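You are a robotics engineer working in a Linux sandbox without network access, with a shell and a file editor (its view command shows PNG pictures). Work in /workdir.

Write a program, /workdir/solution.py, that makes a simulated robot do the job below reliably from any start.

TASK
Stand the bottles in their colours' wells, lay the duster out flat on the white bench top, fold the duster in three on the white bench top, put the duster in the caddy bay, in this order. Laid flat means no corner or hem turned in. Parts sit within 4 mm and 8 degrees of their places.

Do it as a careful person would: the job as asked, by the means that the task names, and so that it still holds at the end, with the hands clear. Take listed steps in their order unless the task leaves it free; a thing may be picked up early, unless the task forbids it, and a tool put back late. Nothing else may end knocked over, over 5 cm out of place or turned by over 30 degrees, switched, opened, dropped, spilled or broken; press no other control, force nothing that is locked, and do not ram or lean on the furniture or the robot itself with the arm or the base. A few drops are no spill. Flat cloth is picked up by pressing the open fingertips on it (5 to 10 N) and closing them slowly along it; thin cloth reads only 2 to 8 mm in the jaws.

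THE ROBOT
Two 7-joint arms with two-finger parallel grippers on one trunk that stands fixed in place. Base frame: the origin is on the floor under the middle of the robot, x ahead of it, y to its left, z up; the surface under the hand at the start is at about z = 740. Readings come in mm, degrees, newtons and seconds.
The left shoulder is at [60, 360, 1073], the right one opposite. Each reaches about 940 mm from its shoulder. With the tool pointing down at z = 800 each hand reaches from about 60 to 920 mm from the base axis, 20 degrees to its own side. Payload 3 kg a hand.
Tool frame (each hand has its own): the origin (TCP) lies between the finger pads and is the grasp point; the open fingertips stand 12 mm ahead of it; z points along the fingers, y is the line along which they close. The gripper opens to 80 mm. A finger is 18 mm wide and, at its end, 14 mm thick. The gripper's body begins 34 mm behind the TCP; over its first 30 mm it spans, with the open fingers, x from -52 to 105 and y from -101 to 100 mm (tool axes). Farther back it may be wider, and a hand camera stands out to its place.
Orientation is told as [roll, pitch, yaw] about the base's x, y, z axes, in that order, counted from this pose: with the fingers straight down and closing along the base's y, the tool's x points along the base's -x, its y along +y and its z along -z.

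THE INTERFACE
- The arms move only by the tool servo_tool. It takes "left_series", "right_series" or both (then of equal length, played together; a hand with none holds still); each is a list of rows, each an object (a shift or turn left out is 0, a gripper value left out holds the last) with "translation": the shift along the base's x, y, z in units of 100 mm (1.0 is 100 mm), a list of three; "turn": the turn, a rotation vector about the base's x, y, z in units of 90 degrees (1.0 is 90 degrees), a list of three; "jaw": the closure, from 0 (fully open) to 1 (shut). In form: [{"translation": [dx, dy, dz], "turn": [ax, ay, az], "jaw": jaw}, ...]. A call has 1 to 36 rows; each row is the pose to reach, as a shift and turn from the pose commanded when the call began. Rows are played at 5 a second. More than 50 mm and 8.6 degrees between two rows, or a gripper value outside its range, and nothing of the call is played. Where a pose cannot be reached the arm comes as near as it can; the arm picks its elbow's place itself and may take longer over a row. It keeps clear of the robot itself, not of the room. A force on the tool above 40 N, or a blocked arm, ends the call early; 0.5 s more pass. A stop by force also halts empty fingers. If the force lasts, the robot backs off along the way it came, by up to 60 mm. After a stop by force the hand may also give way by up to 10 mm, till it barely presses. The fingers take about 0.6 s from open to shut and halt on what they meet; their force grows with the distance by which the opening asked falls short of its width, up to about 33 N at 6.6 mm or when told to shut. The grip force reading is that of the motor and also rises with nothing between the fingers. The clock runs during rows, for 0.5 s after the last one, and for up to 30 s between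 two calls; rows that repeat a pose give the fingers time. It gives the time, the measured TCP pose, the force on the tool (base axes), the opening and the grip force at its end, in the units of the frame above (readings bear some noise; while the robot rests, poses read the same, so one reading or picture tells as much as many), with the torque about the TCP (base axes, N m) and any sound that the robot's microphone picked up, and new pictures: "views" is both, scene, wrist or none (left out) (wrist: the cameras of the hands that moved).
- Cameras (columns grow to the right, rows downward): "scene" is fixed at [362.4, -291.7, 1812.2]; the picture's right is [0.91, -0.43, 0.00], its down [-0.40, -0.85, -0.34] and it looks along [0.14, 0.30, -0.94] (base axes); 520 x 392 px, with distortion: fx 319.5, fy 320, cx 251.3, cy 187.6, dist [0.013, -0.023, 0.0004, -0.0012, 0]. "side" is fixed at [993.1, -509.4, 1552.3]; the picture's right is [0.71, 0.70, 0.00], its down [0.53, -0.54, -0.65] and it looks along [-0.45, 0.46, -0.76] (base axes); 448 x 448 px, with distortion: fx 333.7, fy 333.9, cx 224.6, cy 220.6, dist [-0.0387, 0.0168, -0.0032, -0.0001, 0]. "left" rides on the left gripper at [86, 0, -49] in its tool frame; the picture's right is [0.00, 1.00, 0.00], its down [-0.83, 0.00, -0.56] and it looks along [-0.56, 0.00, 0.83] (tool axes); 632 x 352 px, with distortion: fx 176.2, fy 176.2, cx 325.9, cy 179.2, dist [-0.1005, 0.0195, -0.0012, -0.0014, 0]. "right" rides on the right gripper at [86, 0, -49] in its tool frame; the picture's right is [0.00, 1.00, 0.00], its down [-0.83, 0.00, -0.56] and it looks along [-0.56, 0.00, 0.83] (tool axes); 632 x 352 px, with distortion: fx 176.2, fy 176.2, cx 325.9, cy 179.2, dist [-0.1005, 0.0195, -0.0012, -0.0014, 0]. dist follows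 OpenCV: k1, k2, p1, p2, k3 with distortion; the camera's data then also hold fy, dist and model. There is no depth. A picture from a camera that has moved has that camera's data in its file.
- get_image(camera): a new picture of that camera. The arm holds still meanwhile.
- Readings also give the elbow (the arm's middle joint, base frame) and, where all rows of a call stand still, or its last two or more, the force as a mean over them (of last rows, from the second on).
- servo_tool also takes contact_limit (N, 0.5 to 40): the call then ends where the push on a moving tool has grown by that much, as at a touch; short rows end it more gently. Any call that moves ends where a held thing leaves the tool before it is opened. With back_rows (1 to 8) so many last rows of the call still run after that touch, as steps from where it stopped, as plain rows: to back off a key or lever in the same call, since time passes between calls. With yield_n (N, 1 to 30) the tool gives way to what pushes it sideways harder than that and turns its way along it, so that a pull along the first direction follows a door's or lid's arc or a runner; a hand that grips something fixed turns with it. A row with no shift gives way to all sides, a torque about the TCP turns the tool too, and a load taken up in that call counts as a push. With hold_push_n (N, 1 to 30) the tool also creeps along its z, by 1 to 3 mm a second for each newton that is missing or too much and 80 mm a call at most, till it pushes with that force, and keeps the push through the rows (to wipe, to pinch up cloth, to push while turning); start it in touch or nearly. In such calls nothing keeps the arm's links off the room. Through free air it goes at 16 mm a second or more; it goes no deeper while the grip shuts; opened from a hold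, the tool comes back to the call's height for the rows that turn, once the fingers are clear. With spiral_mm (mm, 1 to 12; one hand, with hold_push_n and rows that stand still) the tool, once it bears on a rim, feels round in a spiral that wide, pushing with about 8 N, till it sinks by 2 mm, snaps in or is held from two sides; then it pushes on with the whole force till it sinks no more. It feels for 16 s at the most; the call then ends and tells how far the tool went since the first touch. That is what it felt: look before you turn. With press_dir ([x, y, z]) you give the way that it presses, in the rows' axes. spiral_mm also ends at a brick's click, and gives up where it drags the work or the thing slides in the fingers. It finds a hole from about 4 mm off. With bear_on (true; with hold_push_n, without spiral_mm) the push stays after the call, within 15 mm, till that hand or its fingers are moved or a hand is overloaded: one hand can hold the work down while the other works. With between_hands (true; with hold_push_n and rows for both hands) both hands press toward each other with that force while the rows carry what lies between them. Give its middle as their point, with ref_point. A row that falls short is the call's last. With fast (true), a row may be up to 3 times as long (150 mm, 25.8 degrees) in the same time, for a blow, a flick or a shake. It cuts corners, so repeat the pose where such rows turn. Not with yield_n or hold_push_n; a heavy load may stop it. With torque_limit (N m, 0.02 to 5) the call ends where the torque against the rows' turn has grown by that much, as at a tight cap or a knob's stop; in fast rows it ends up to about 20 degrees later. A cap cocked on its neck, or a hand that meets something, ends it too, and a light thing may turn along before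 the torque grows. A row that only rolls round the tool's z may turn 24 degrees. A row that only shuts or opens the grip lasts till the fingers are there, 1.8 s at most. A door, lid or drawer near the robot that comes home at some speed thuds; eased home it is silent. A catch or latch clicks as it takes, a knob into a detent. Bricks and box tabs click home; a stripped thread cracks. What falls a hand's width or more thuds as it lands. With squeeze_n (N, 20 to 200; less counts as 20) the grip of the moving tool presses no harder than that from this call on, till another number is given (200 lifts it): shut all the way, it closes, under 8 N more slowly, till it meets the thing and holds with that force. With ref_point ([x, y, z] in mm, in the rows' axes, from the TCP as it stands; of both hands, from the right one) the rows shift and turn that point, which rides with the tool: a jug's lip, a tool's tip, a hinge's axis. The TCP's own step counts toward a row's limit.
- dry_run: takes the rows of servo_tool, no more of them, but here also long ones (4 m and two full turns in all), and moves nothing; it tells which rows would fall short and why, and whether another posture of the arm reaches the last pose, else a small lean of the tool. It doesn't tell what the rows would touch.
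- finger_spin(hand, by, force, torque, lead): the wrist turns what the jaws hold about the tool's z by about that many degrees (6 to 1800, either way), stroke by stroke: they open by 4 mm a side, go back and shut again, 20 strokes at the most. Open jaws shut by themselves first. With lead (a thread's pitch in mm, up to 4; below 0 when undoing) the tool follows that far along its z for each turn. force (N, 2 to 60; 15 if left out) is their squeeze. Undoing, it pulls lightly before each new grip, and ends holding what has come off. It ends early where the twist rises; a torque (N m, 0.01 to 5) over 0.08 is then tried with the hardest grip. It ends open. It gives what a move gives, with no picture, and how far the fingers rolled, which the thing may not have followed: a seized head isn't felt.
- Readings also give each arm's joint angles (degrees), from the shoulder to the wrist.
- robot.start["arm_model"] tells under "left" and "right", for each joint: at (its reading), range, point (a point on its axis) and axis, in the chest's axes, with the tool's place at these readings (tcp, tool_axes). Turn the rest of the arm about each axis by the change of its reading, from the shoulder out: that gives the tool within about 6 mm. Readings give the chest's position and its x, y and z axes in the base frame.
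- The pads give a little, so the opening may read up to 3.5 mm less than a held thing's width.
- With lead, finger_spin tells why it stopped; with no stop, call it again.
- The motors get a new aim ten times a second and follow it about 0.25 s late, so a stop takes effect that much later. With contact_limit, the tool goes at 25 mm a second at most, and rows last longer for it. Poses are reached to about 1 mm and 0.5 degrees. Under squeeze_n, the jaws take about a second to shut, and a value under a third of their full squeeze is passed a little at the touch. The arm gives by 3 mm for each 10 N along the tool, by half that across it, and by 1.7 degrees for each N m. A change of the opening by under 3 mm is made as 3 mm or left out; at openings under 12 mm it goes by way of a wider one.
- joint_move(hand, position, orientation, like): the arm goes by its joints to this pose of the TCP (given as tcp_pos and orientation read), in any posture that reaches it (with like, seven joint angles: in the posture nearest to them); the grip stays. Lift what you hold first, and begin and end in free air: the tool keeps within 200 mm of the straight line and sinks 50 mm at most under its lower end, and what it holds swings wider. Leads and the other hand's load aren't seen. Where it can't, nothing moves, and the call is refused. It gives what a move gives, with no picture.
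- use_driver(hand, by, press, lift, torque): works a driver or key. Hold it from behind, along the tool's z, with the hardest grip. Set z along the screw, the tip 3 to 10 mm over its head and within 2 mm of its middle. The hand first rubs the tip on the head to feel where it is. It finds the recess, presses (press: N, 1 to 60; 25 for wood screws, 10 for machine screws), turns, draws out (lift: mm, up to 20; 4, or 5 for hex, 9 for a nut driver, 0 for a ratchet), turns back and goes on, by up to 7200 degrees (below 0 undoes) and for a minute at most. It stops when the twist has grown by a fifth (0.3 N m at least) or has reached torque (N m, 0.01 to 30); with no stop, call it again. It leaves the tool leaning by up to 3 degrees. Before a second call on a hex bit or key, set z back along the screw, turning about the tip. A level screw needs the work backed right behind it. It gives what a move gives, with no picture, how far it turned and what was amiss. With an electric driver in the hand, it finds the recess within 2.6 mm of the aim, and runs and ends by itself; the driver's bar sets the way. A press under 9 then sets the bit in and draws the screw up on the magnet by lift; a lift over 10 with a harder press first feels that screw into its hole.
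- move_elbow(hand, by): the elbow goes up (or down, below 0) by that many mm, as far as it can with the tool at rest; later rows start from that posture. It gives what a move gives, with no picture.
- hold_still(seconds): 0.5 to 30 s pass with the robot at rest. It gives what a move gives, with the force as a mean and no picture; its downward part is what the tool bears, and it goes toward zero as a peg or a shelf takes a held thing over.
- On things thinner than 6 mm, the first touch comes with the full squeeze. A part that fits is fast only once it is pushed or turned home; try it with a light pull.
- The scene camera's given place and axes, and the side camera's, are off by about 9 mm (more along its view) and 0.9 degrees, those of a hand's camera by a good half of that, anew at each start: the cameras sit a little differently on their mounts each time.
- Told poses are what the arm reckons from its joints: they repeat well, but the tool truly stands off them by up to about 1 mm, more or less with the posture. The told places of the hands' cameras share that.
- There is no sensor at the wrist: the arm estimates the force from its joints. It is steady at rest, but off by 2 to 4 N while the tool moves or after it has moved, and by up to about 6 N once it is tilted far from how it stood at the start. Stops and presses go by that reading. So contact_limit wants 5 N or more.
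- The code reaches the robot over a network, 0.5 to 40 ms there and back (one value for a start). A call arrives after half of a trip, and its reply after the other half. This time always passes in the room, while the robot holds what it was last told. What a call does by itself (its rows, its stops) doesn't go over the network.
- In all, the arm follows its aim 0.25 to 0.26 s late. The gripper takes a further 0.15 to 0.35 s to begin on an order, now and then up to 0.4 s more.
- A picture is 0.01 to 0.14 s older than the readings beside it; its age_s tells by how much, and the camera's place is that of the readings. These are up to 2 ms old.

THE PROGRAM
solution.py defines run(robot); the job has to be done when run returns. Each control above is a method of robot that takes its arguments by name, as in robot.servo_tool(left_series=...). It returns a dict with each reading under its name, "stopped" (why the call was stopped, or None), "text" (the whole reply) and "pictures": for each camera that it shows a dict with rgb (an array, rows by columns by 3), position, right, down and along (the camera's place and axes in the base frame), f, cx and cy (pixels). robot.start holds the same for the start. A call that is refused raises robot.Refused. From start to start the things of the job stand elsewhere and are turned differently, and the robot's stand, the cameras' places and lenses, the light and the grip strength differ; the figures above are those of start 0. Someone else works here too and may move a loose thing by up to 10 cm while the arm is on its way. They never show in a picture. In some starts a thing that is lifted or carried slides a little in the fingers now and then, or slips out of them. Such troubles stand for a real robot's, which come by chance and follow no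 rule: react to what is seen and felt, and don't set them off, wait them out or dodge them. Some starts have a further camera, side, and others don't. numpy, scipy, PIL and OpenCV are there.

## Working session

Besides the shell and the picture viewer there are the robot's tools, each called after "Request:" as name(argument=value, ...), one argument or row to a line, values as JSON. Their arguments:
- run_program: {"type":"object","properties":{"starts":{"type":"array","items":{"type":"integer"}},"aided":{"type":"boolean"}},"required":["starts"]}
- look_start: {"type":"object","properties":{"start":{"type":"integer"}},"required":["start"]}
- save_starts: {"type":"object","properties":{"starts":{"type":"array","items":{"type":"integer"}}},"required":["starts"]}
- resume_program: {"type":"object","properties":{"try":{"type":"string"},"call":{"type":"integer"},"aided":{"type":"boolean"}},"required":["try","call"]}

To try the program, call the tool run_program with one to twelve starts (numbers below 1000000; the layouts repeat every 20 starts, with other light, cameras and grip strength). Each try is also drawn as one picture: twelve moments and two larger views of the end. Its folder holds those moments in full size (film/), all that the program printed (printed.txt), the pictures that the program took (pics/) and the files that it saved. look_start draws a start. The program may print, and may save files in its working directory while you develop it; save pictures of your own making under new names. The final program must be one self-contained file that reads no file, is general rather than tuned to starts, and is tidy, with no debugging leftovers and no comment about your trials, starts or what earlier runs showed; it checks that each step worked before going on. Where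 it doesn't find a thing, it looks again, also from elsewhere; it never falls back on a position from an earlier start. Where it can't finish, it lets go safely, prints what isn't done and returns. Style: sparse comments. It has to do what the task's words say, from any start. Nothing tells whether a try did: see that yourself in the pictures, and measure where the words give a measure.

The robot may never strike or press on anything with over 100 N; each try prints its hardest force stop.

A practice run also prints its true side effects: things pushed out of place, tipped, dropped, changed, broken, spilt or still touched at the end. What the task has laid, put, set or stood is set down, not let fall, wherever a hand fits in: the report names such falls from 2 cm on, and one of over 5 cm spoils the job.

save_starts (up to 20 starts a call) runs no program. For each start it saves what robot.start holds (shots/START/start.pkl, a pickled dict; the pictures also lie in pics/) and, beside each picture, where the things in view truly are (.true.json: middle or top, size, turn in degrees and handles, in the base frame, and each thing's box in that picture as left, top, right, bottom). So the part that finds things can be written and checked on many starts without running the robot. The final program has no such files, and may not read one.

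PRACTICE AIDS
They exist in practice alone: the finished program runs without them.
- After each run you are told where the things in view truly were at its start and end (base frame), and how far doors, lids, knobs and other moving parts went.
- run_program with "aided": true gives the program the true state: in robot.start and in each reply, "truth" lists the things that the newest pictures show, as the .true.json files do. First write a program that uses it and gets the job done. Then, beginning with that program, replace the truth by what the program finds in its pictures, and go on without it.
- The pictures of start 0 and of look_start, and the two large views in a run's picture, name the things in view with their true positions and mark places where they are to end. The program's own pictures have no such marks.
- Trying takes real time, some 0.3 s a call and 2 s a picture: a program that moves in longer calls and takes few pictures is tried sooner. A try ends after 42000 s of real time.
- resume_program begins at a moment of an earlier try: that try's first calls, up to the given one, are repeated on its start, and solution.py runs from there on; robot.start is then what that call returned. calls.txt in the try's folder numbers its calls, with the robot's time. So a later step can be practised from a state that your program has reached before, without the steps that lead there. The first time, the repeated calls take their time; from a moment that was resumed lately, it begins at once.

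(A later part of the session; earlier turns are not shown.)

View /workdir/runs/045_start99/film.png

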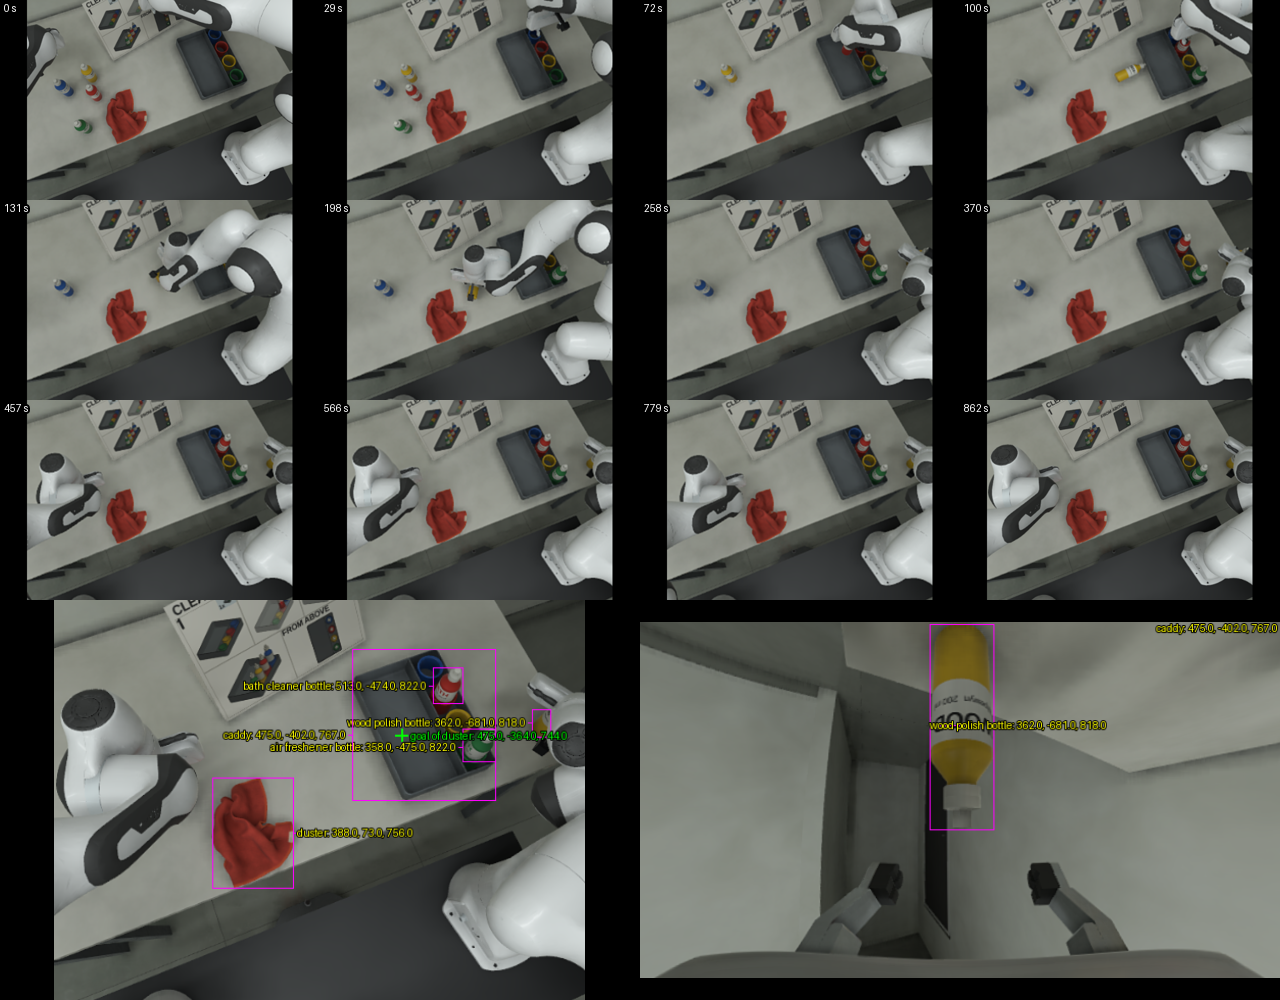

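```bash
cd /workdir && for d in runs/0[2-4]*; do [ -f $d/log.txt ] && grep -A2 'left the tool' $d/log.txt | grep -v -e '^--' -e '!!' -e caddy -e duster | sed 's/^ *//; s/  */ /g; s/stopped in row \([0-9]*\).*/row \1/; s/F\[[^]]*\]//' | grep -B1 'TRUE.*bottle' | grep -v '^--' | tr '\n' ' ' | sed "s|^\(.\)|$(basename $d) \1|; s|\$|\n|" | cut -c1-330; done | grep -v '^$' | head -70
```

```text
020_start35 #27 t=61.8 r10 [ 436.9 -338. 944.9][0. 0. 0.]  w=0.0 g=30.4 row 9 TRUE wood polish bottle [462.0, -277.0, 823.0] 3  
030_start45 #104 t=239.7 r10 [ 461.2 -212. 943.3][ 0. -0. 0.]  w=0.0 q3=28 row 5 TRUE air freshener bottle [486.0, -166.0, 820.0] 21  
030_start48 #70 t=142.8 r10 [ 509.4 -384.5 942.4][0. 0. 0.]  w=0.0 q3=7 row 9 TRUE air freshener bottle [512.0, -329.0, 822.0] 0  
030_start49 #58 t=116.3 r23 [539.9 64.9 887. ][ 0. -0. 0.]  w=0.0 q3=17 row 11 TRUE wood polish bottle [511.0, 51.0, 763.0] 90  
030_start58 #48 t=98.6 r19 [ 387.7 -232.2 886.6][0. 0. 0.]  w=0.0 q3=27 row 19 TRUE glass cleaner bottle [540.0, -474.0, 822.0] 0  TRUE wood polish bottle [510.0, -216.0, 764.0] 90  
033_start50 #104 t=214.9 r5 [ 408.5 -454.6 942.7][-0. 0. 0.]  w=1.4 q3=22 row 4 TRUE bath cleaner bottle [564.0, -523.0, 822.0] 0  TRUE wood polish bottle [486.0, -522.0, 822.0] 0  
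033_start55 #65 t=135.1 r13 [ 412.2 -122.4 885.7][-0. -0. 0.]  w=0.0 q3=17 row 10 TRUE air freshener bottle [470.0, -54.0, 818.0] 1  
033_start58 #74 t=148.2 r16 [ 347.2 -208. 885.5][-0. -0. -0.]  w=0.2 q3=29 row 15 TRUE air freshener bottle [402.0, -140.0, 818.0] 1  #89 t=186.8 r10 [ 342.1 -222.2 943. ][-0. 0. 0.]  w=0.0 q3=19 row 4 TRUE air freshener bottle [348.0, -211.0, 819.0] 2  
035_start48 #41 t=92.5 l13 [670.4 0.4 885.2][-0. -0. 0.]  w=0.0 q3=-0 row 11 TRUE air freshener bottle [738.0, 62.0, 818.0] 0  
035_start59 #15 t=39.3 r20 [384.4 223.4 940.4][-0. -0. 0.]  w=0.0 q3=21 row 5 TRUE air freshener bottle [387.0, 243.0, 818.0] 0  #53 t=122.8 r16 [ 438.9 -218.9 885.2][0. 0. 0.]  w=0.0 q3=2 row 15 TRUE wood polish bottle [588.0, -162.0, 821.0] 16  
044_start61 #72 t=145.3 r11 [505. -4.3 886.3][0. 0. 0.]  w=0.0 q3=23 row 6 TRUE wood polish bottle [549.0, -24.0, 768.0] 87  #131 t=267.1 l10 [603.6 190. 886.7][ 0. -0. 0.]  w=0.0 q3=7 row 7 TRUE air freshener bottle [650.0, 175.0, 763.0] 90  #167 t=342.6 r13 [ 361.3 -131.7 887.5][-0. -0. 0.]  w=0.0 q3=24 row 13 TRUE air freshen
044_start71 #16 t=44.4 r9 [ 463.8 -132.7 939.9][ 0. 0. -0.]  w=0.0 q3=3 row 3 TRUE bath cleaner bottle [463.0, -133.0, 818.0] 0  
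044_start79 #45 t=107.7 r16 [560.2 31.6 887.5][-0. -0. -0.]  w=16.6 q3=11 row 6 TRUE wood polish bottle [620.0, 21.0, 764.0] 90  #119 t=280.1 r21 [521.9 -55.4 887.3][ 0. 0. -0.]  w=0.0 q3=42 row 14 TRUE wood polish bottle [606.0, -54.0, 763.0] 90  
045_start68 #15 t=39.5 l24 [651.5 326.1 886.9][ 0. 0. -0.]  w=0.0 q3=35 row 6 TRUE glass cleaner bottle [577.0, 303.0, 818.0] 0  
045_start76 #76 t=154.9 r9 [ 564.4 -387.3 943.2][ 0. -0. 0.]  w=0.0 q3=97 row 9 TRUE bath cleaner bottle [563.0, -336.0, 822.0] 0  #105 t=211.1 l12 [627.1 47.4 883.7][ -0. -12. 0.]  w=15.5 q3=-4 row 12 TRUE air freshener bottle [658.0, 72.0, 818.0] 0  
045_start80 #28 t=70.6 l7 [479. 207.9 886.4][ 0. -0. 0.]  w=2.2 q3=12 row 6 TRUE air freshener bottle [559.0, 209.0, 818.0] 0  
045_start97 #100 t=210.5 r9 [ 409.3 -318.7 943.2][ 0. -0. 0.]  w=0.0 q3=28 row 8 TRUE air freshener bottle [404.0, -327.0, 787.0] 74  
045_start99 #39 t=93.7 r16 [ 450.6 -200.9 887.4][ 0. -0. 0.]  w=0.0 q3=11 row 14 TRUE wood polish bottle [499.0, -208.0, 763.0] 90  TRUE air freshener bottle [358.0, -475.0, 822.0] 0  #65 t=160.1 r14 [ 469.6 -118.2 878.5][-31. -24. 0.]  w=0.0 q3=-73 row 9 TRUE wood polish bottle [472.0, -117.0, 764.0] 90  
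```

```bash
cd /workdir && cat src/c_cloth.py src/f_duster.py
```

```text
def cloth_mask(views, grid, caddy, z=BENCH + 4):
    """The largest red patch on the bench or in the bay on which the views agree."""
    layers = np.array([view.sample(view.colour('red'), at_height(grid.xy, z)) for view in views])
    seen = np.isfinite(layers).any(0)
    red = seen & (np.nan_to_num(layers, nan=1).min(0) > 0.5)
    red &= (caddy.distance(grid.xy) > 200) | (caddy.local(grid.xy)[..., 1] > BAY_ROW - BAY_HALF[1])
    labels, count = ndimage.label(ndimage.binary_opening(red))
    sizes = np.bincount(labels.ravel())[1:] * grid.cell ** 2
    if not count or sizes.max() < 3500:
        return np.zeros_like(red)
    return ndimage.binary_fill_holes(labels == 1 + sizes.argmax())


def without_notches(mask, span):
    closed = mask.astype(np.uint8)
    for angle in range(0, 180, 9):
        stroke = np.zeros((span + 1,) * 2, np.uint8)
        cv2.line(stroke, *(np.round(span / 2 * (1 + side * toward(angle))).astype(int) for side in (-1, 1)), 1)
        closed |= cv2.morphologyEx(mask.astype(np.uint8), cv2.MORPH_CLOSE, stroke | stroke[::-1, ::-1])
    return closed


class Duster:
    """The duster's outline (anticlockwise, a point every millimetre), how much like a hem it is, and its corners."""

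    def __init__(self, views, near, caddy, z=BENCH + 3):
        grid = Grid(near - 330, near + 330, 1.0)
        mask = cloth_mask(views, grid, caddy, z)
        if not mask.any():
            raise Retry
        contour = max(cv2.findContours(without_notches(mask, 38), cv2.RETR_EXTERNAL, cv2.CHAIN_APPROX_NONE)[0], key=len)
        rim = ndimage.gaussian_filter1d(grid.low + contour[:, 0, ::-1], 2, axis=0, mode='wrap')
        run = np.cumsum(np.linalg.norm(rim - np.roll(rim, 1, 0), axis=1))
        self.outline = np.stack([np.interp(np.arange(run[-1]), run, axis, period=run[-1]) for axis in rim.T], 1)
        self.polygon = self.outline.astype(np.float32)
        self.area = cv2.contourArea(self.polygon)

        middle, size, turn = cv2.minAreaRect(self.polygon)
        self.middle, (self.width, self.length) = np.array(middle), sorted(size)
        self.long_axis = toward(turn + 90 * (size[1] > size[0]))

        hue = known_mean([view.sample((view.hue + 180) % 360 + view.hidden, at_height(grid.xy, z)) for view in views])
        self.grid, self.mask = grid, mask
        self.hem_map = ramp(np.nan_to_num(hue - np.median(hue[mask])), 1.5, 3.5) * mask
        self.inward = across((np.roll(self.outline, -3, 0) - np.roll(self.outline, 3, 0)).T).T / 6
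        band = self.outline + 2.5 * self.inward
        shown = np.flatnonzero(grid.read(mask, band))
        self.hem = np.interp(np.arange(len(band)), shown, grid.read(self.hem_map, band[shown]), period=len(band))

        ahead = heading((np.roll(self.outline, -20, 0) - self.outline).T)
        self.bend = bend = (ahead - np.roll(ahead, 20) + 180) % 360 - 180
        self.corners = np.flatnonzero((bend == ndimage.maximum_filter1d(bend, 51, mode='wrap')) & (bend > 35))

    def part(self, start, length):
        return (start + np.arange(0, length, np.sign(length))) % len(self.outline)

    def depth(self, xy):
        return cv2.pointPolygonTest(self.polygon, (float(xy[0]), float(xy[1])), True)

    def corner(self, index, way=1, skip=5):
        """A corner's tip, the way along the side that leaves it anticlockwise (1) or clockwise (-1), and inward."""
        lines = []
        for sense in (way, -way):
            points = self.outline[self.part(index + skip * sense, 28 * sense)]
            lines.append((points.mean(0), unit(points[14:].mean(0) - points[:14].mean(0))))
        along = lines[0][1]
        normals = np.array([across(direction) for _, direction in lines])
        offsets = [(point - self.outline[index]) @ normal for (point, _), normal in zip(lines, normals)]
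        tip = self.outline[index] + np.linalg.solve(normals.T @ normals + 0.05 * np.eye(2), offsets @ normals)
        return tip, along, way * across(along)

    def likeliest_corner(self):
        return self.outline[(ndimage.uniform_filter1d(self.hem, 50, mode='wrap') + self.bend / 150).argmax()]

    def blunt_corners(self):
        return [index for index in self.corners if self.depth(self.corner(index, skip=24)[0]) < -8]

    def hold(self, index, way, bite):
        """Where, and at which yaw, both fingertips stand on the cloth beside a corner, closing across its side."""
        tip, along, inward = self.corner(index, way)
        places = [tip + run * along + (bite.inset + bite.opening / 2) * inward for run in range(bite.run, 50, 3)]
        on_cloth = (xy for xy in places if self.depth(xy + (bite.opening / 2 + 7) * inward) > 9)
        return next(on_cloth, places[-1]), heading(along)

    def sides(self):
        """Pairs of corners, with a score for being the two ends of one hem, the best first."""
        found = []
        for a, b in itertools.permutations(self.corners, 2):
            length, chord = (b - a) % len(self.outline), np.linalg.norm(self.outline[b] - self.outline[a])
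            if 90 < chord < 1.1 * DUSTER_LENGTH and length < len(self.outline) / 2:
                ends = sum(self.hem[self.part(k + 4 * way, 30 * way)].mean() for k in (a, b) for way in (1, -1))
                misfit = max(DUSTER_WIDTH - chord, 0) / 200 + max(length - DUSTER_LENGTH, 0) / 40
                found.append((4 * self.hem[self.part(a, length)].mean() + ends - misfit, a, b))
        return sorted(found, reverse=True)

    def openness(self):
        return self.area / (DUSTER_LENGTH * DUSTER_WIDTH)

    def creases(self):
        """The stretches of the outline that are a fold rather than hem."""
        labels, count = ndimage.label(ndimage.uniform_filter1d(self.hem, 8, mode='wrap') < 0.3)
        cut_off = [self.part(index - 20, 40) for index in self.blunt_corners()]
        stretches = (np.flatnonzero(labels == k + 1) for k in range(count))
        return [stretch for stretch in stretches if len(stretch) > 28 or np.isin(stretch, cut_off).any()]

    def turned_under(self, a, b):
        """Whether the folds away from this side mostly have their flap, with its hem, hidden underneath."""
        rays = self.outline + np.arange(7, 80)[:, None, None] * self.inward
        inner = ndimage.distance_transform_edt(self.mask) > 8
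        on_top = self.grid.read(blur(self.hem_map, 1.5) * inner, rays).max(0) > 0.6
        free = self.part(b, (a - b) % len(self.outline))
        return sum(np.isin(stretch, free).sum() * np.sign(0.5 - on_top[stretch].mean()) for stretch in self.creases()) > 0

    def flap(self, direction):
        """How far the top layer reaches in this direction from its fold to its hem."""
        rays = self.outline[self.inward @ direction > 0.9] + np.arange(8, 130)[:, None, None] * direction
        ended = (self.grid.read(blur(self.hem_map, 1.5), rays) > 0.5) | ~self.grid.read(self.mask, rays)
        return 8 + np.median(np.cumprod(~ended, 0).sum(0))


class DusterWork:
    """Lays the duster out by two corners, folds its near and far thirds in, and lays the strip in the bay."""

    # A pinch's way in a fold: run, rise, share of a longer flap's extra way, lean and slack in the hem.
    # It opens at the third point, where the flap slants steeply and its slack hem can spring open.
    FOLD = ((22, 46, 0, 0, 10), (60, 59, 0.5, 20, 14), (103, 48, 1, 42, 4), (143, 52, 1, 42, 4), (143, 78, 1, 0, 4))

    def __init__(self, arms, bench):
        self.arms, self.bench = arms, bench
        self.near = self.duster = self.span = self.depth = None

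    def run(self):
        self.near = WORKSPACE.xy[self.bench.cloth].mean(0) if self.bench.cloth.any() else self.spot()
        for _ in range(5):
            self.lay_flat()
            with contextlib.suppress(Retry):
                for thirds in (3, 2, 1):
                    self.advance(thirds)
                return
        raise Failed('the duster did not stay folded')

    def advance(self, thirds):
        """Makes the next fold or stows the strip; tries again for as long as a miss leaves the duster as it was."""
        for missed in range(4):
            try:
                if thirds == 1:
                    self.stow(missed)
                    return
                self.fold(3 - thirds, missed)
            except Retry:
                self.let_go()
            self.look()
            if self.folded_to(thirds - 1):
                return
            if self.thirds() != thirds:
                break
        raise Retry

    def thirds(self):
        """How many thirds of its depth the duster covers; None if it is no such oblong."""
        duster = self.duster
        for thirds, filled in ((1, 0.8), (2, 0.87), (3, 0.92)):
            width, length = sorted((self.span, thirds * self.depth / 3))
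            if (-15 < duster.width - width < 30 and -25 < duster.length - length < 40
                    and duster.area > filled * duster.length * duster.width):
                return thirds
        return None

    def folded_to(self, thirds):
        return self.thirds() == thirds and self.duster.flap((1 if thirds == 2 else -1, 0)) > 0.22 * self.depth

    def spot(self):
        """The middle of the place where the duster is laid out, with room round it for the hands."""
        bench, xy, free = self.bench, WORKSPACE.xy, self.bench.obstacles(70)
        rooms = [xy[..., 0] - bench.edge - 150, bench.caddy.distance(xy) - 260]
        rooms += [WORKSPACE.read(free, xy + (185, y)) for y in (-150, -50, 50, 150)]
        rooms += [np.linalg.norm(xy + (-117, y) - SHOULDER[hand], axis=-1) - 280 for hand, y in zip(HANDS, (115, -115))]
        cost = np.linalg.norm(xy - (480, 0), axis=-1) - 20 * np.minimum(np.min(rooms, 0), 25)
        return xy.reshape(-1, 2)[cost.argmin()]

    def look(self):
        arms, bench = self.arms, self.bench
        for shift in (0, 0, 60, -50, 0):
            hand, side = ('right', 1) if np.linalg.norm(self.near - SHOULDER['right']) < 700 else ('left', -1)
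            arms.park(OTHER[hand], *[hand] * (arms.twist(hand) > 50))
            over = pose(self.near + (0, 55 * side), 965, 90 * side, 20)
            views = bench.look({hand: [arms.raised(hand, max(arms.pose(hand)[2], HOVER_Z)), over]}, opening=80)
            if arms.pose(hand)[2] < HOVER_Z - 10:
                arms.park(hand)
                continue
            try:
                self.duster = Duster(views, self.near, bench.caddy)
            except Retry:
                bench.survey(shift)
                self.near = WORKSPACE.xy[bench.cloth].mean(0) if bench.cloth.any() else self.near
                continue
            off, self.near = np.linalg.norm(self.duster.middle - self.near), self.duster.middle
            if off < 35:
                return self.duster
        raise Failed('the duster was not found')

    def grips(self, a, b, bite):
        """The ways to take a side by both ends: for each hand its corner, the way along the side and its pose."""
        duster = self.duster
        for ends in sorted(itertools.permutations(((a, 1), (b, -1))), key=lambda e: duster.outline[e[1][0]] @ (0.07, 1)):
            holds = [duster.hold(index, way, bite) for index, way in ends]
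            places = [pose(xy, BENCH + 14, wrist_yaw(hand, yaw)) for hand, (xy, yaw) in zip(HANDS, holds)]
            apart = (places[0] - places[1])[:2]
            if np.linalg.norm(apart) > 125 and apart[1] > -40 and all(map(self.has_room, places)):
                yield {hand: (*end, place) for hand, end, place in zip(HANDS, ends, places)}

    def has_room(self, place):
        body = place[:2] + HAND_OUTLINE @ tool_axes(place)[:2, :2].T
        return (place[0] > self.bench.edge + 25 and self.bench.caddy.distance(body).min() > 10
                and WORKSPACE.read(self.bench.obstacles(70), body).min() > -22)

    def can_take(self, grips, onward):
        return self.arms.reaches({hand: [place + 140 * UP, place, *onward[hand]] for hand, (_, _, place) in grips.items()})

    def take(self, grips, bite):
        ways = {hand: [place + 140 * UP, place + 70 * UP] for hand, (_, _, place) in grips.items()}
        places = {}
        for view, (hand, (index, way, place)) in zip(self.bench.look(ways, opening=bite.opening), grips.items()):
            close = Duster([view], place[:2], self.bench.caddy)
            gaps = np.linalg.norm(close.outline - self.duster.outline[index], axis=1)
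            if gaps.min() > 22:
                raise Retry
            xy = next((close.hold(corner, way, bite)[0] for corner in close.corners if gaps[corner] < 8), place)
            places[hand] = pose(xy, *place[2:])
        self.pinch(places)
        return places

    def press(self, places, push):
        arms = self.arms
        if not arms.move({hand: [place + 45 * UP, place + 8 * UP] for hand, place in places.items()}, step=(30, 8)):
            raise Retry
        for _ in range(4):
            arms.stay(places, 6, hold_push_n=push)
            if all(arms.force(hand)[2] > push - 2 for hand in places):
                break

    def pinch(self, places):
        self.press(places, 8)
        self.arms.stay(places, opening=0, squeeze_n=40)
        self.carry({hand: self.arms.pose(hand) + 12 * UP for hand in places}, step=6)

    def carry(self, ways, **options):
        if not self.arms.move(ways, **options) or not all(map(self.holds, ways)):
            raise Retry

    def holds(self, hand):
        return 1.2 < self.arms.width(hand) < 25

    def release(self, hands, opening=40):
        self.arms.stay(hands, opening=opening)
        self.arms.move({hand: self.arms.pose(hand) + 60 * UP for hand in hands}, step=12)

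    def let_go(self):
        """Lays down what is still held, over the bench, and takes the hands off it and apart."""
        arms = self.arms
        held = {hand: arms.pose(hand) for hand in HANDS if self.holds(hand)}
        if held:
            middle, shift = np.mean(list(held.values()), 0), np.zeros(2)
            if middle[2] > BENCH + 120:
                off = self.spot() - middle[:2]
                shift = off + (90 * np.sign(off[0]), -np.clip(off[1], -130, 130))
            arms.move({hand: [p + pose((0, shift[1]), 0), pose(p[:2] + shift, min(p[2], BENCH + 30), p[3])]
                       for hand, p in held.items()}, step=15)
        if low := [hand for hand in HANDS if hand in held or arms.pose(hand)[2] < BENCH + 120]:
            self.release(low)
        if arms.pose('left')[1] - arms.pose('right')[1] < 140:
            arms.move({hand: arms.pose(hand) + pose((0, y), 30) for hand, y in zip(HANDS, (70, -70))}, step=20)

    def abreast(self, span, sense, *points):
        return {hand: [pose(self.spot() + (sense * x, side * span / 2), BENCH + z, -90 * side) for x, z in points]
                for hand, side in zip(HANDS, (1, -1))}

    def hoist(self, places, sense, top):
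        """Ways that lift a held side and turn it crosswise with the hands at a steady distance."""
        start = np.array([places[hand] for hand in HANDS]) + 50 * UP
        side = (start[0] - start[1])[:2]
        span, askew = np.linalg.norm(side) - 3, heading(-across(side))
        goal = np.concatenate(list(self.abreast(span, sense, top).values()))
        rows = [start]
        for turned, moved in ((0.35, 0.1), (0.7, 0.4), (1, 1)):
            row = start + turned * (goal - start)
            middle = (start + moved * (goal - start)).mean(0)[:2]
            row[:, :2] = middle + np.outer((1, -1), span / 2 * toward(90 + (1 - turned) * askew))
            rows.append(row)
        return dict(zip(HANDS, np.swapaxes(rows, 0, 1)))

    def spread(self, a, b, bite, overturn):
        """Lifts the duster by the ends of one side, draws that taut and trails it down; tells whether it could."""
        arms, top = self.arms, (-180, 280)

        def apart():
            return np.linalg.norm((arms.pose('left') - arms.pose('right'))[:3])

        for grips in self.grips(a, b, bite):
            sense = grips['left' if overturn else 'right'][1]
            if self.can_take(grips, self.hoist({hand: grip[2] for hand, grip in grips.items()}, sense, top)):
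                break
        else:
            return False
        places = self.take(grips, bite)
        self.near = self.spot()
        self.carry(self.hoist(places, sense, top), step=(20, 25, 25, 25), rest=2)
        taut = not arms.move(self.abreast(DUSTER_LENGTH - 32, sense, top), step=1.5, contact_limit=5)
        self.carry(self.abreast(apart() - 5 * taut, sense, top, (65, 55), (105, 32)), step=(5, 18, 12))
        self.release(HANDS, PINCH)
        return True

    def drag(self, ends, bite):
        """Draws the duster by one of these corners toward where that would lie when laid out; tells whether it could."""
        arms, duster, spot = self.arms, self.duster, self.spot()
        for index, way in sorted(ends, key=lambda end: duster.outline[end[0]] @ (duster.middle - spot - (60, 0))):
            xy, yaw = duster.hold(index, way, bite)
            outward = unit(xy - duster.middle)
            target = spot + np.clip(170 * outward, -115, 115)
            for hand in nearest_hands(xy):
                arms.park(OTHER[hand])
                for turn in sorted((wrist_yaw(hand, yaw), wrist_yaw(hand, yaw + 180)), key=abs):
                    place, goal = pose(xy, BENCH + 14, turn), pose(target, BENCH + 30, turn)
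                    if self.has_room(place) and arms.reaches({hand: [place + 140 * UP, place, goal]}):
                        arms.move({hand: place + 140 * UP}, opening=bite.opening)
                        self.pinch({hand: place})
                        self.carry({hand: goal}, step=15)
                        self.release([hand], PINCH)
                        self.near = target - 110 * outward
                        return True
        return False

    def hang_out(self, missed):
        """Lifts the duster near a corner, also out of the bay, lets it hang and trails it down in the open."""
        arms, bench, duster, spot = self.arms, self.bench, self.duster, self.spot()
        caddy, xy = bench.caddy, duster.grid.xy
        in_bay = (BAY_HALF - np.abs(caddy.local(xy) - (0, BAY_ROW))).min(-1)
        room = np.min([ndimage.distance_transform_edt(duster.mask), xy[..., 0] - bench.edge - 25,
                       np.maximum(in_bay - 35, caddy.distance(xy) - 45),
                       np.linalg.norm(xy - SHOULDER['right'], axis=-1) - 285], 0)
        score = 20 * np.minimum(room, 20 + 4 * missed) - np.linalg.norm(xy - duster.likeliest_corner(), axis=-1)
        xy = xy.reshape(-1, 2)[np.where(duster.mask, score, -np.inf).argmax()]
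        hand = nearest_hands(xy)[0]
        place = pose(xy, bench.floor(xy) + 19, (0, 90, 45, -45)[missed] * np.sign(MIDDLE_YAW[hand]))
        if not self.has_room(place):
            place[3] = heading(-caddy.axes[1])
        arms.park(OTHER[hand])
        arms.move({hand: place + 200 * UP}, opening=40 + 10 * missed)
        self.pinch({hand: place})
        self.near = spot
        way = [pose(spot + (0, y), BENCH + z) for y, z in ((-130, 360), (-130, 310), (150, 35))]
        self.carry({hand: [place + 340 * UP, *way]}, step=20)
        self.release([hand], PINCH)

    def smooth(self):
        """Strokes each diagonal out to its length; then each hand wipes over its corner while the other holds."""
        arms = self.arms
        tips = np.array([self.duster.corner(index, skip=15)[0] for index in self.duster.corners])
        for pair in sorted((tips[::2], tips[1::2]), key=lambda pair: -np.linalg.norm(pair[0] - pair[1])):
            ends = pair[np.argsort(-pair[:, 1])]
            lacking = np.hypot(DUSTER_LENGTH, DUSTER_WIDTH) - np.linalg.norm(ends[0] - ends[1])
            stroke = min(lacking / 2 + 3, 25)
            outward = {hand: pose(unit(a - b), 0) for hand, a, b in zip(HANDS, ends, ends[::-1])}
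            places = {hand: pose(tip, BENCH + 14, wrist_yaw(hand, heading(-outward[hand]))) - 45 * outward[hand]
                      for hand, tip in zip(HANDS, ends)}
            arms.move({hand: place + 90 * UP for hand, place in places.items()}, opening=0)
            self.press(places, 4)
            if stroke > 2:
                arms.move({hand: arms.pose(hand) + stroke * outward[hand] for hand in HANDS}, step=2, hold_push_n=4)
            for hand in HANDS:
                wipe = ((0, 4), (55, 4), (55, 30), (0, 30), (0, 6), (0, 0))
                arms.move({hand: [arms.pose(hand) + run * outward[hand] + rise * UP for run, rise in wipe]},
                          step=(2, 5, 15, 30, 12, 2))
            arms.move({hand: arms.pose(hand) + 90 * UP for hand in HANDS}, step=15)

    def in_place(self):
        duster = self.duster
        return (len(duster.corners) == 4 and duster.openness() > 0.6 and np.abs(duster.long_axis).min() < 0.3
                and np.abs(duster.middle - self.spot()).max() < 70 and duster.outline[:, 0].min() > self.bench.edge + 10
                and self.bench.caddy.distance(duster.outline).min() > 108)

    def lay_flat(self):
        smoothed = doubted = missed = plain = stuck = openness = 0
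        dragged = False
        for _ in range(30):
            duster = self.look()
            stuck = stuck + 1 if abs(duster.openness() - openness) < 0.04 and (openness < 0.7 or missed) else 0
            creased, openness = sum(map(len, duster.creases())), duster.openness()
            try:
                if self.in_place() and openness > (0.93 if creased else 0.85):
                    open_enough = openness > (np.inf, 0.985, 0.97, 0.94)[smoothed]
                    flat = open_enough and creased <= 40 * doubted and (smoothed == 3 or not duster.blunt_corners())
                    if flat:
                        crosswise = abs(duster.long_axis[1]) > 0.7
                        self.span, self.depth = (DUSTER_LENGTH, DUSTER_WIDTH)[::1 if crosswise else -1]
                        if all(self.plan_fold(stage, Bite(15, 3, PINCH)) for stage in (0, 1)):
                            return
                    elif smoothed < (1 if creased else 3):
                        smoothed += 1
                        self.smooth()
                        continue
                    doubted += open_enough and not flat
                inset = (8 if openness < 0.8 else 3) + 3 * (missed % 4)
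                bite = Bite(max(15, 2 * inset), inset, PINCH + 6 * (missed % 4))
                smoothed, sides = 0, duster.sides()[missed // 2:]
                for score, a, b in sides[:6] * (stuck < 4):
                    overturn = duster.turned_under(a, b) or plain > 2 or stuck > missed
                    if (dragged or self.in_place() or score > sides[0][0] - 0.3) and self.spread(a, b, bite, overturn):
                        dragged, plain = False, 0 if overturn else plain + 1
                        break
                else:
                    dragged = not dragged and stuck < 4 and any(
                        self.drag(((a, 1), (b, -1)), bite) for _, a, b in sides[:3])
                    if not dragged:
                        self.hang_out(missed % 4)
                        openness = 0
                missed = 0
            except Retry:
                missed += 1
                self.let_go()
        raise Failed('the duster could not be laid flat')

    def plan_fold(self, stage, bite):
        """The grips for the first or second fold, and each hand's way counted from its grip; or None."""
        duster, sense = self.duster, 1 - 2 * stage
        a, b = (duster.corners[(duster.outline[duster.corners] @ (sense, side * sense)).argmin()] for side in (-1, 1))
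        along = unit(duster.outline[b] - duster.outline[a])
        extra = 0.48 * (self.depth - DUSTER_WIDTH) + 16 * stage
        for grips in self.grips(a, b, bite):
            ways = {hand: np.array([
                pose((run + share * extra) * across(along) + way * slack * along, rise + share * extra / 2, 0, 0, -way * lean)
                for run, rise, share, lean, slack in self.FOLD]) for hand, (_, way, _) in grips.items()}
            if self.can_take(grips, {hand: grips[hand][2] + way for hand, way in ways.items()}):
                return grips, ways
        return None

    def fold(self, stage, missed):
        arms, bite = self.arms, Bite(15 + 4 * missed, 3, PINCH)
        if not (plan := self.plan_fold(stage, bite)):
            raise Retry
        grips, ways = plan
        places = self.take(grips, bite)
        self.carry({hand: places[hand] + way[:3] for hand, way in ways.items()}, step=9)
        arms.stay(HANDS, opening=50)
        arms.move({hand: places[hand] + way[3:] for hand, way in ways.items()}, step=8)
        self.near = self.near + unit(ways['left'][-1, :2]) * self.depth / 6

    def look_into_bay(self):
        arms, caddy = self.arms, self.bench.caddy
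        if not arms.move({'right': arms.raised('right', 990)}):
            arms.park('right')
        views = [self.bench.look({'right': pose(caddy.place(local), 990, 0, pitch)}, opening=80)[0]
                 for local, pitch in (((-20, 110), 10), ((140, 10), 30))]
        caddy.follow(views)
        return views

    def stow(self, missed):
        arms, caddy, hand = self.arms, self.bench.caddy, 'right'
        self.look_into_bay()
        duster = self.look()
        if caddy.distance(duster.outline).min() < 35:
            raise Retry
        along = duster.long_axis * np.sign(duster.long_axis[1])
        place = pose(duster.middle - (self.span / 2 - 14 - 4 * missed) * along, BENCH + 19, heading(along) - 90)
        arms.move({hand: place + 140 * UP}, opening=50)
        self.pinch({hand: place})
        yaw, end = heading(-caddy.axes[1]), 30 - self.span / 2
        # Close to its shoulder the arm needs the wrist leaning outward.
        lean = np.clip((np.linalg.norm(caddy.place((end, BAY_ROW)) - SHOULDER[hand]) - 303) / 3.6, -13, 0)
        way = [pose(caddy.place((x, BAY_ROW + 5)), BENCH + z, yaw, 0, roll)
               for x, z, roll in ((120, 330, 0), (120, 280, 0), (end + 28, 60, lean), (end, 32, lean))]
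        self.carry({hand: [pose(duster.middle, BENCH + 330, place[3]), way[0]]}, step=20, rest=3)
        self.near = caddy.place((0, BAY_ROW))
        self.carry({hand: way[1:]}, step=12)
        self.release([hand])
        self.centre()

    def centre(self):
        """Slides the folded duster to the middle of the bay under the fingertips."""
        arms, caddy, hand, first = self.arms, self.bench.caddy, 'right', None
        for nudges in itertools.count():
            duster = self.duster = Duster(self.look_into_bay(), self.near, caddy, CADDY_FLOOR + 10)
            if self.thirds() != 1 or (np.abs(caddy.local(duster.outline) - (0, BAY_ROW)) > BAY_HALF + 8).any():
                raise Retry
            first, shift = first or duster, caddy.place((3, BAY_ROW + 1)) - duster.middle
            turn = (heading(caddy.axes[0]) - heading(duster.long_axis) + 90) % 180 - 90
            if nudges == 3 or duster.width > first.width + 5 or (np.linalg.norm(shift) < 3 and abs(turn) < 4):
                return
            place = pose(duster.middle, CADDY_FLOOR + 21.5 - nudges / 2, heading(-caddy.axes[1]) - turn / 2, -10)
            arms.move({hand: [place + 200 * UP, place + 30 * UP]}, opening=80)
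            arms.move({hand: place}, step=4, contact_limit=8)
            arms.move({hand: arms.pose(hand) + pose(shift, 0, turn)}, step=2, turn=1.5, rest=1)
            arms.move({hand: arms.pose(hand) + 60 * UP}, step=12)
```

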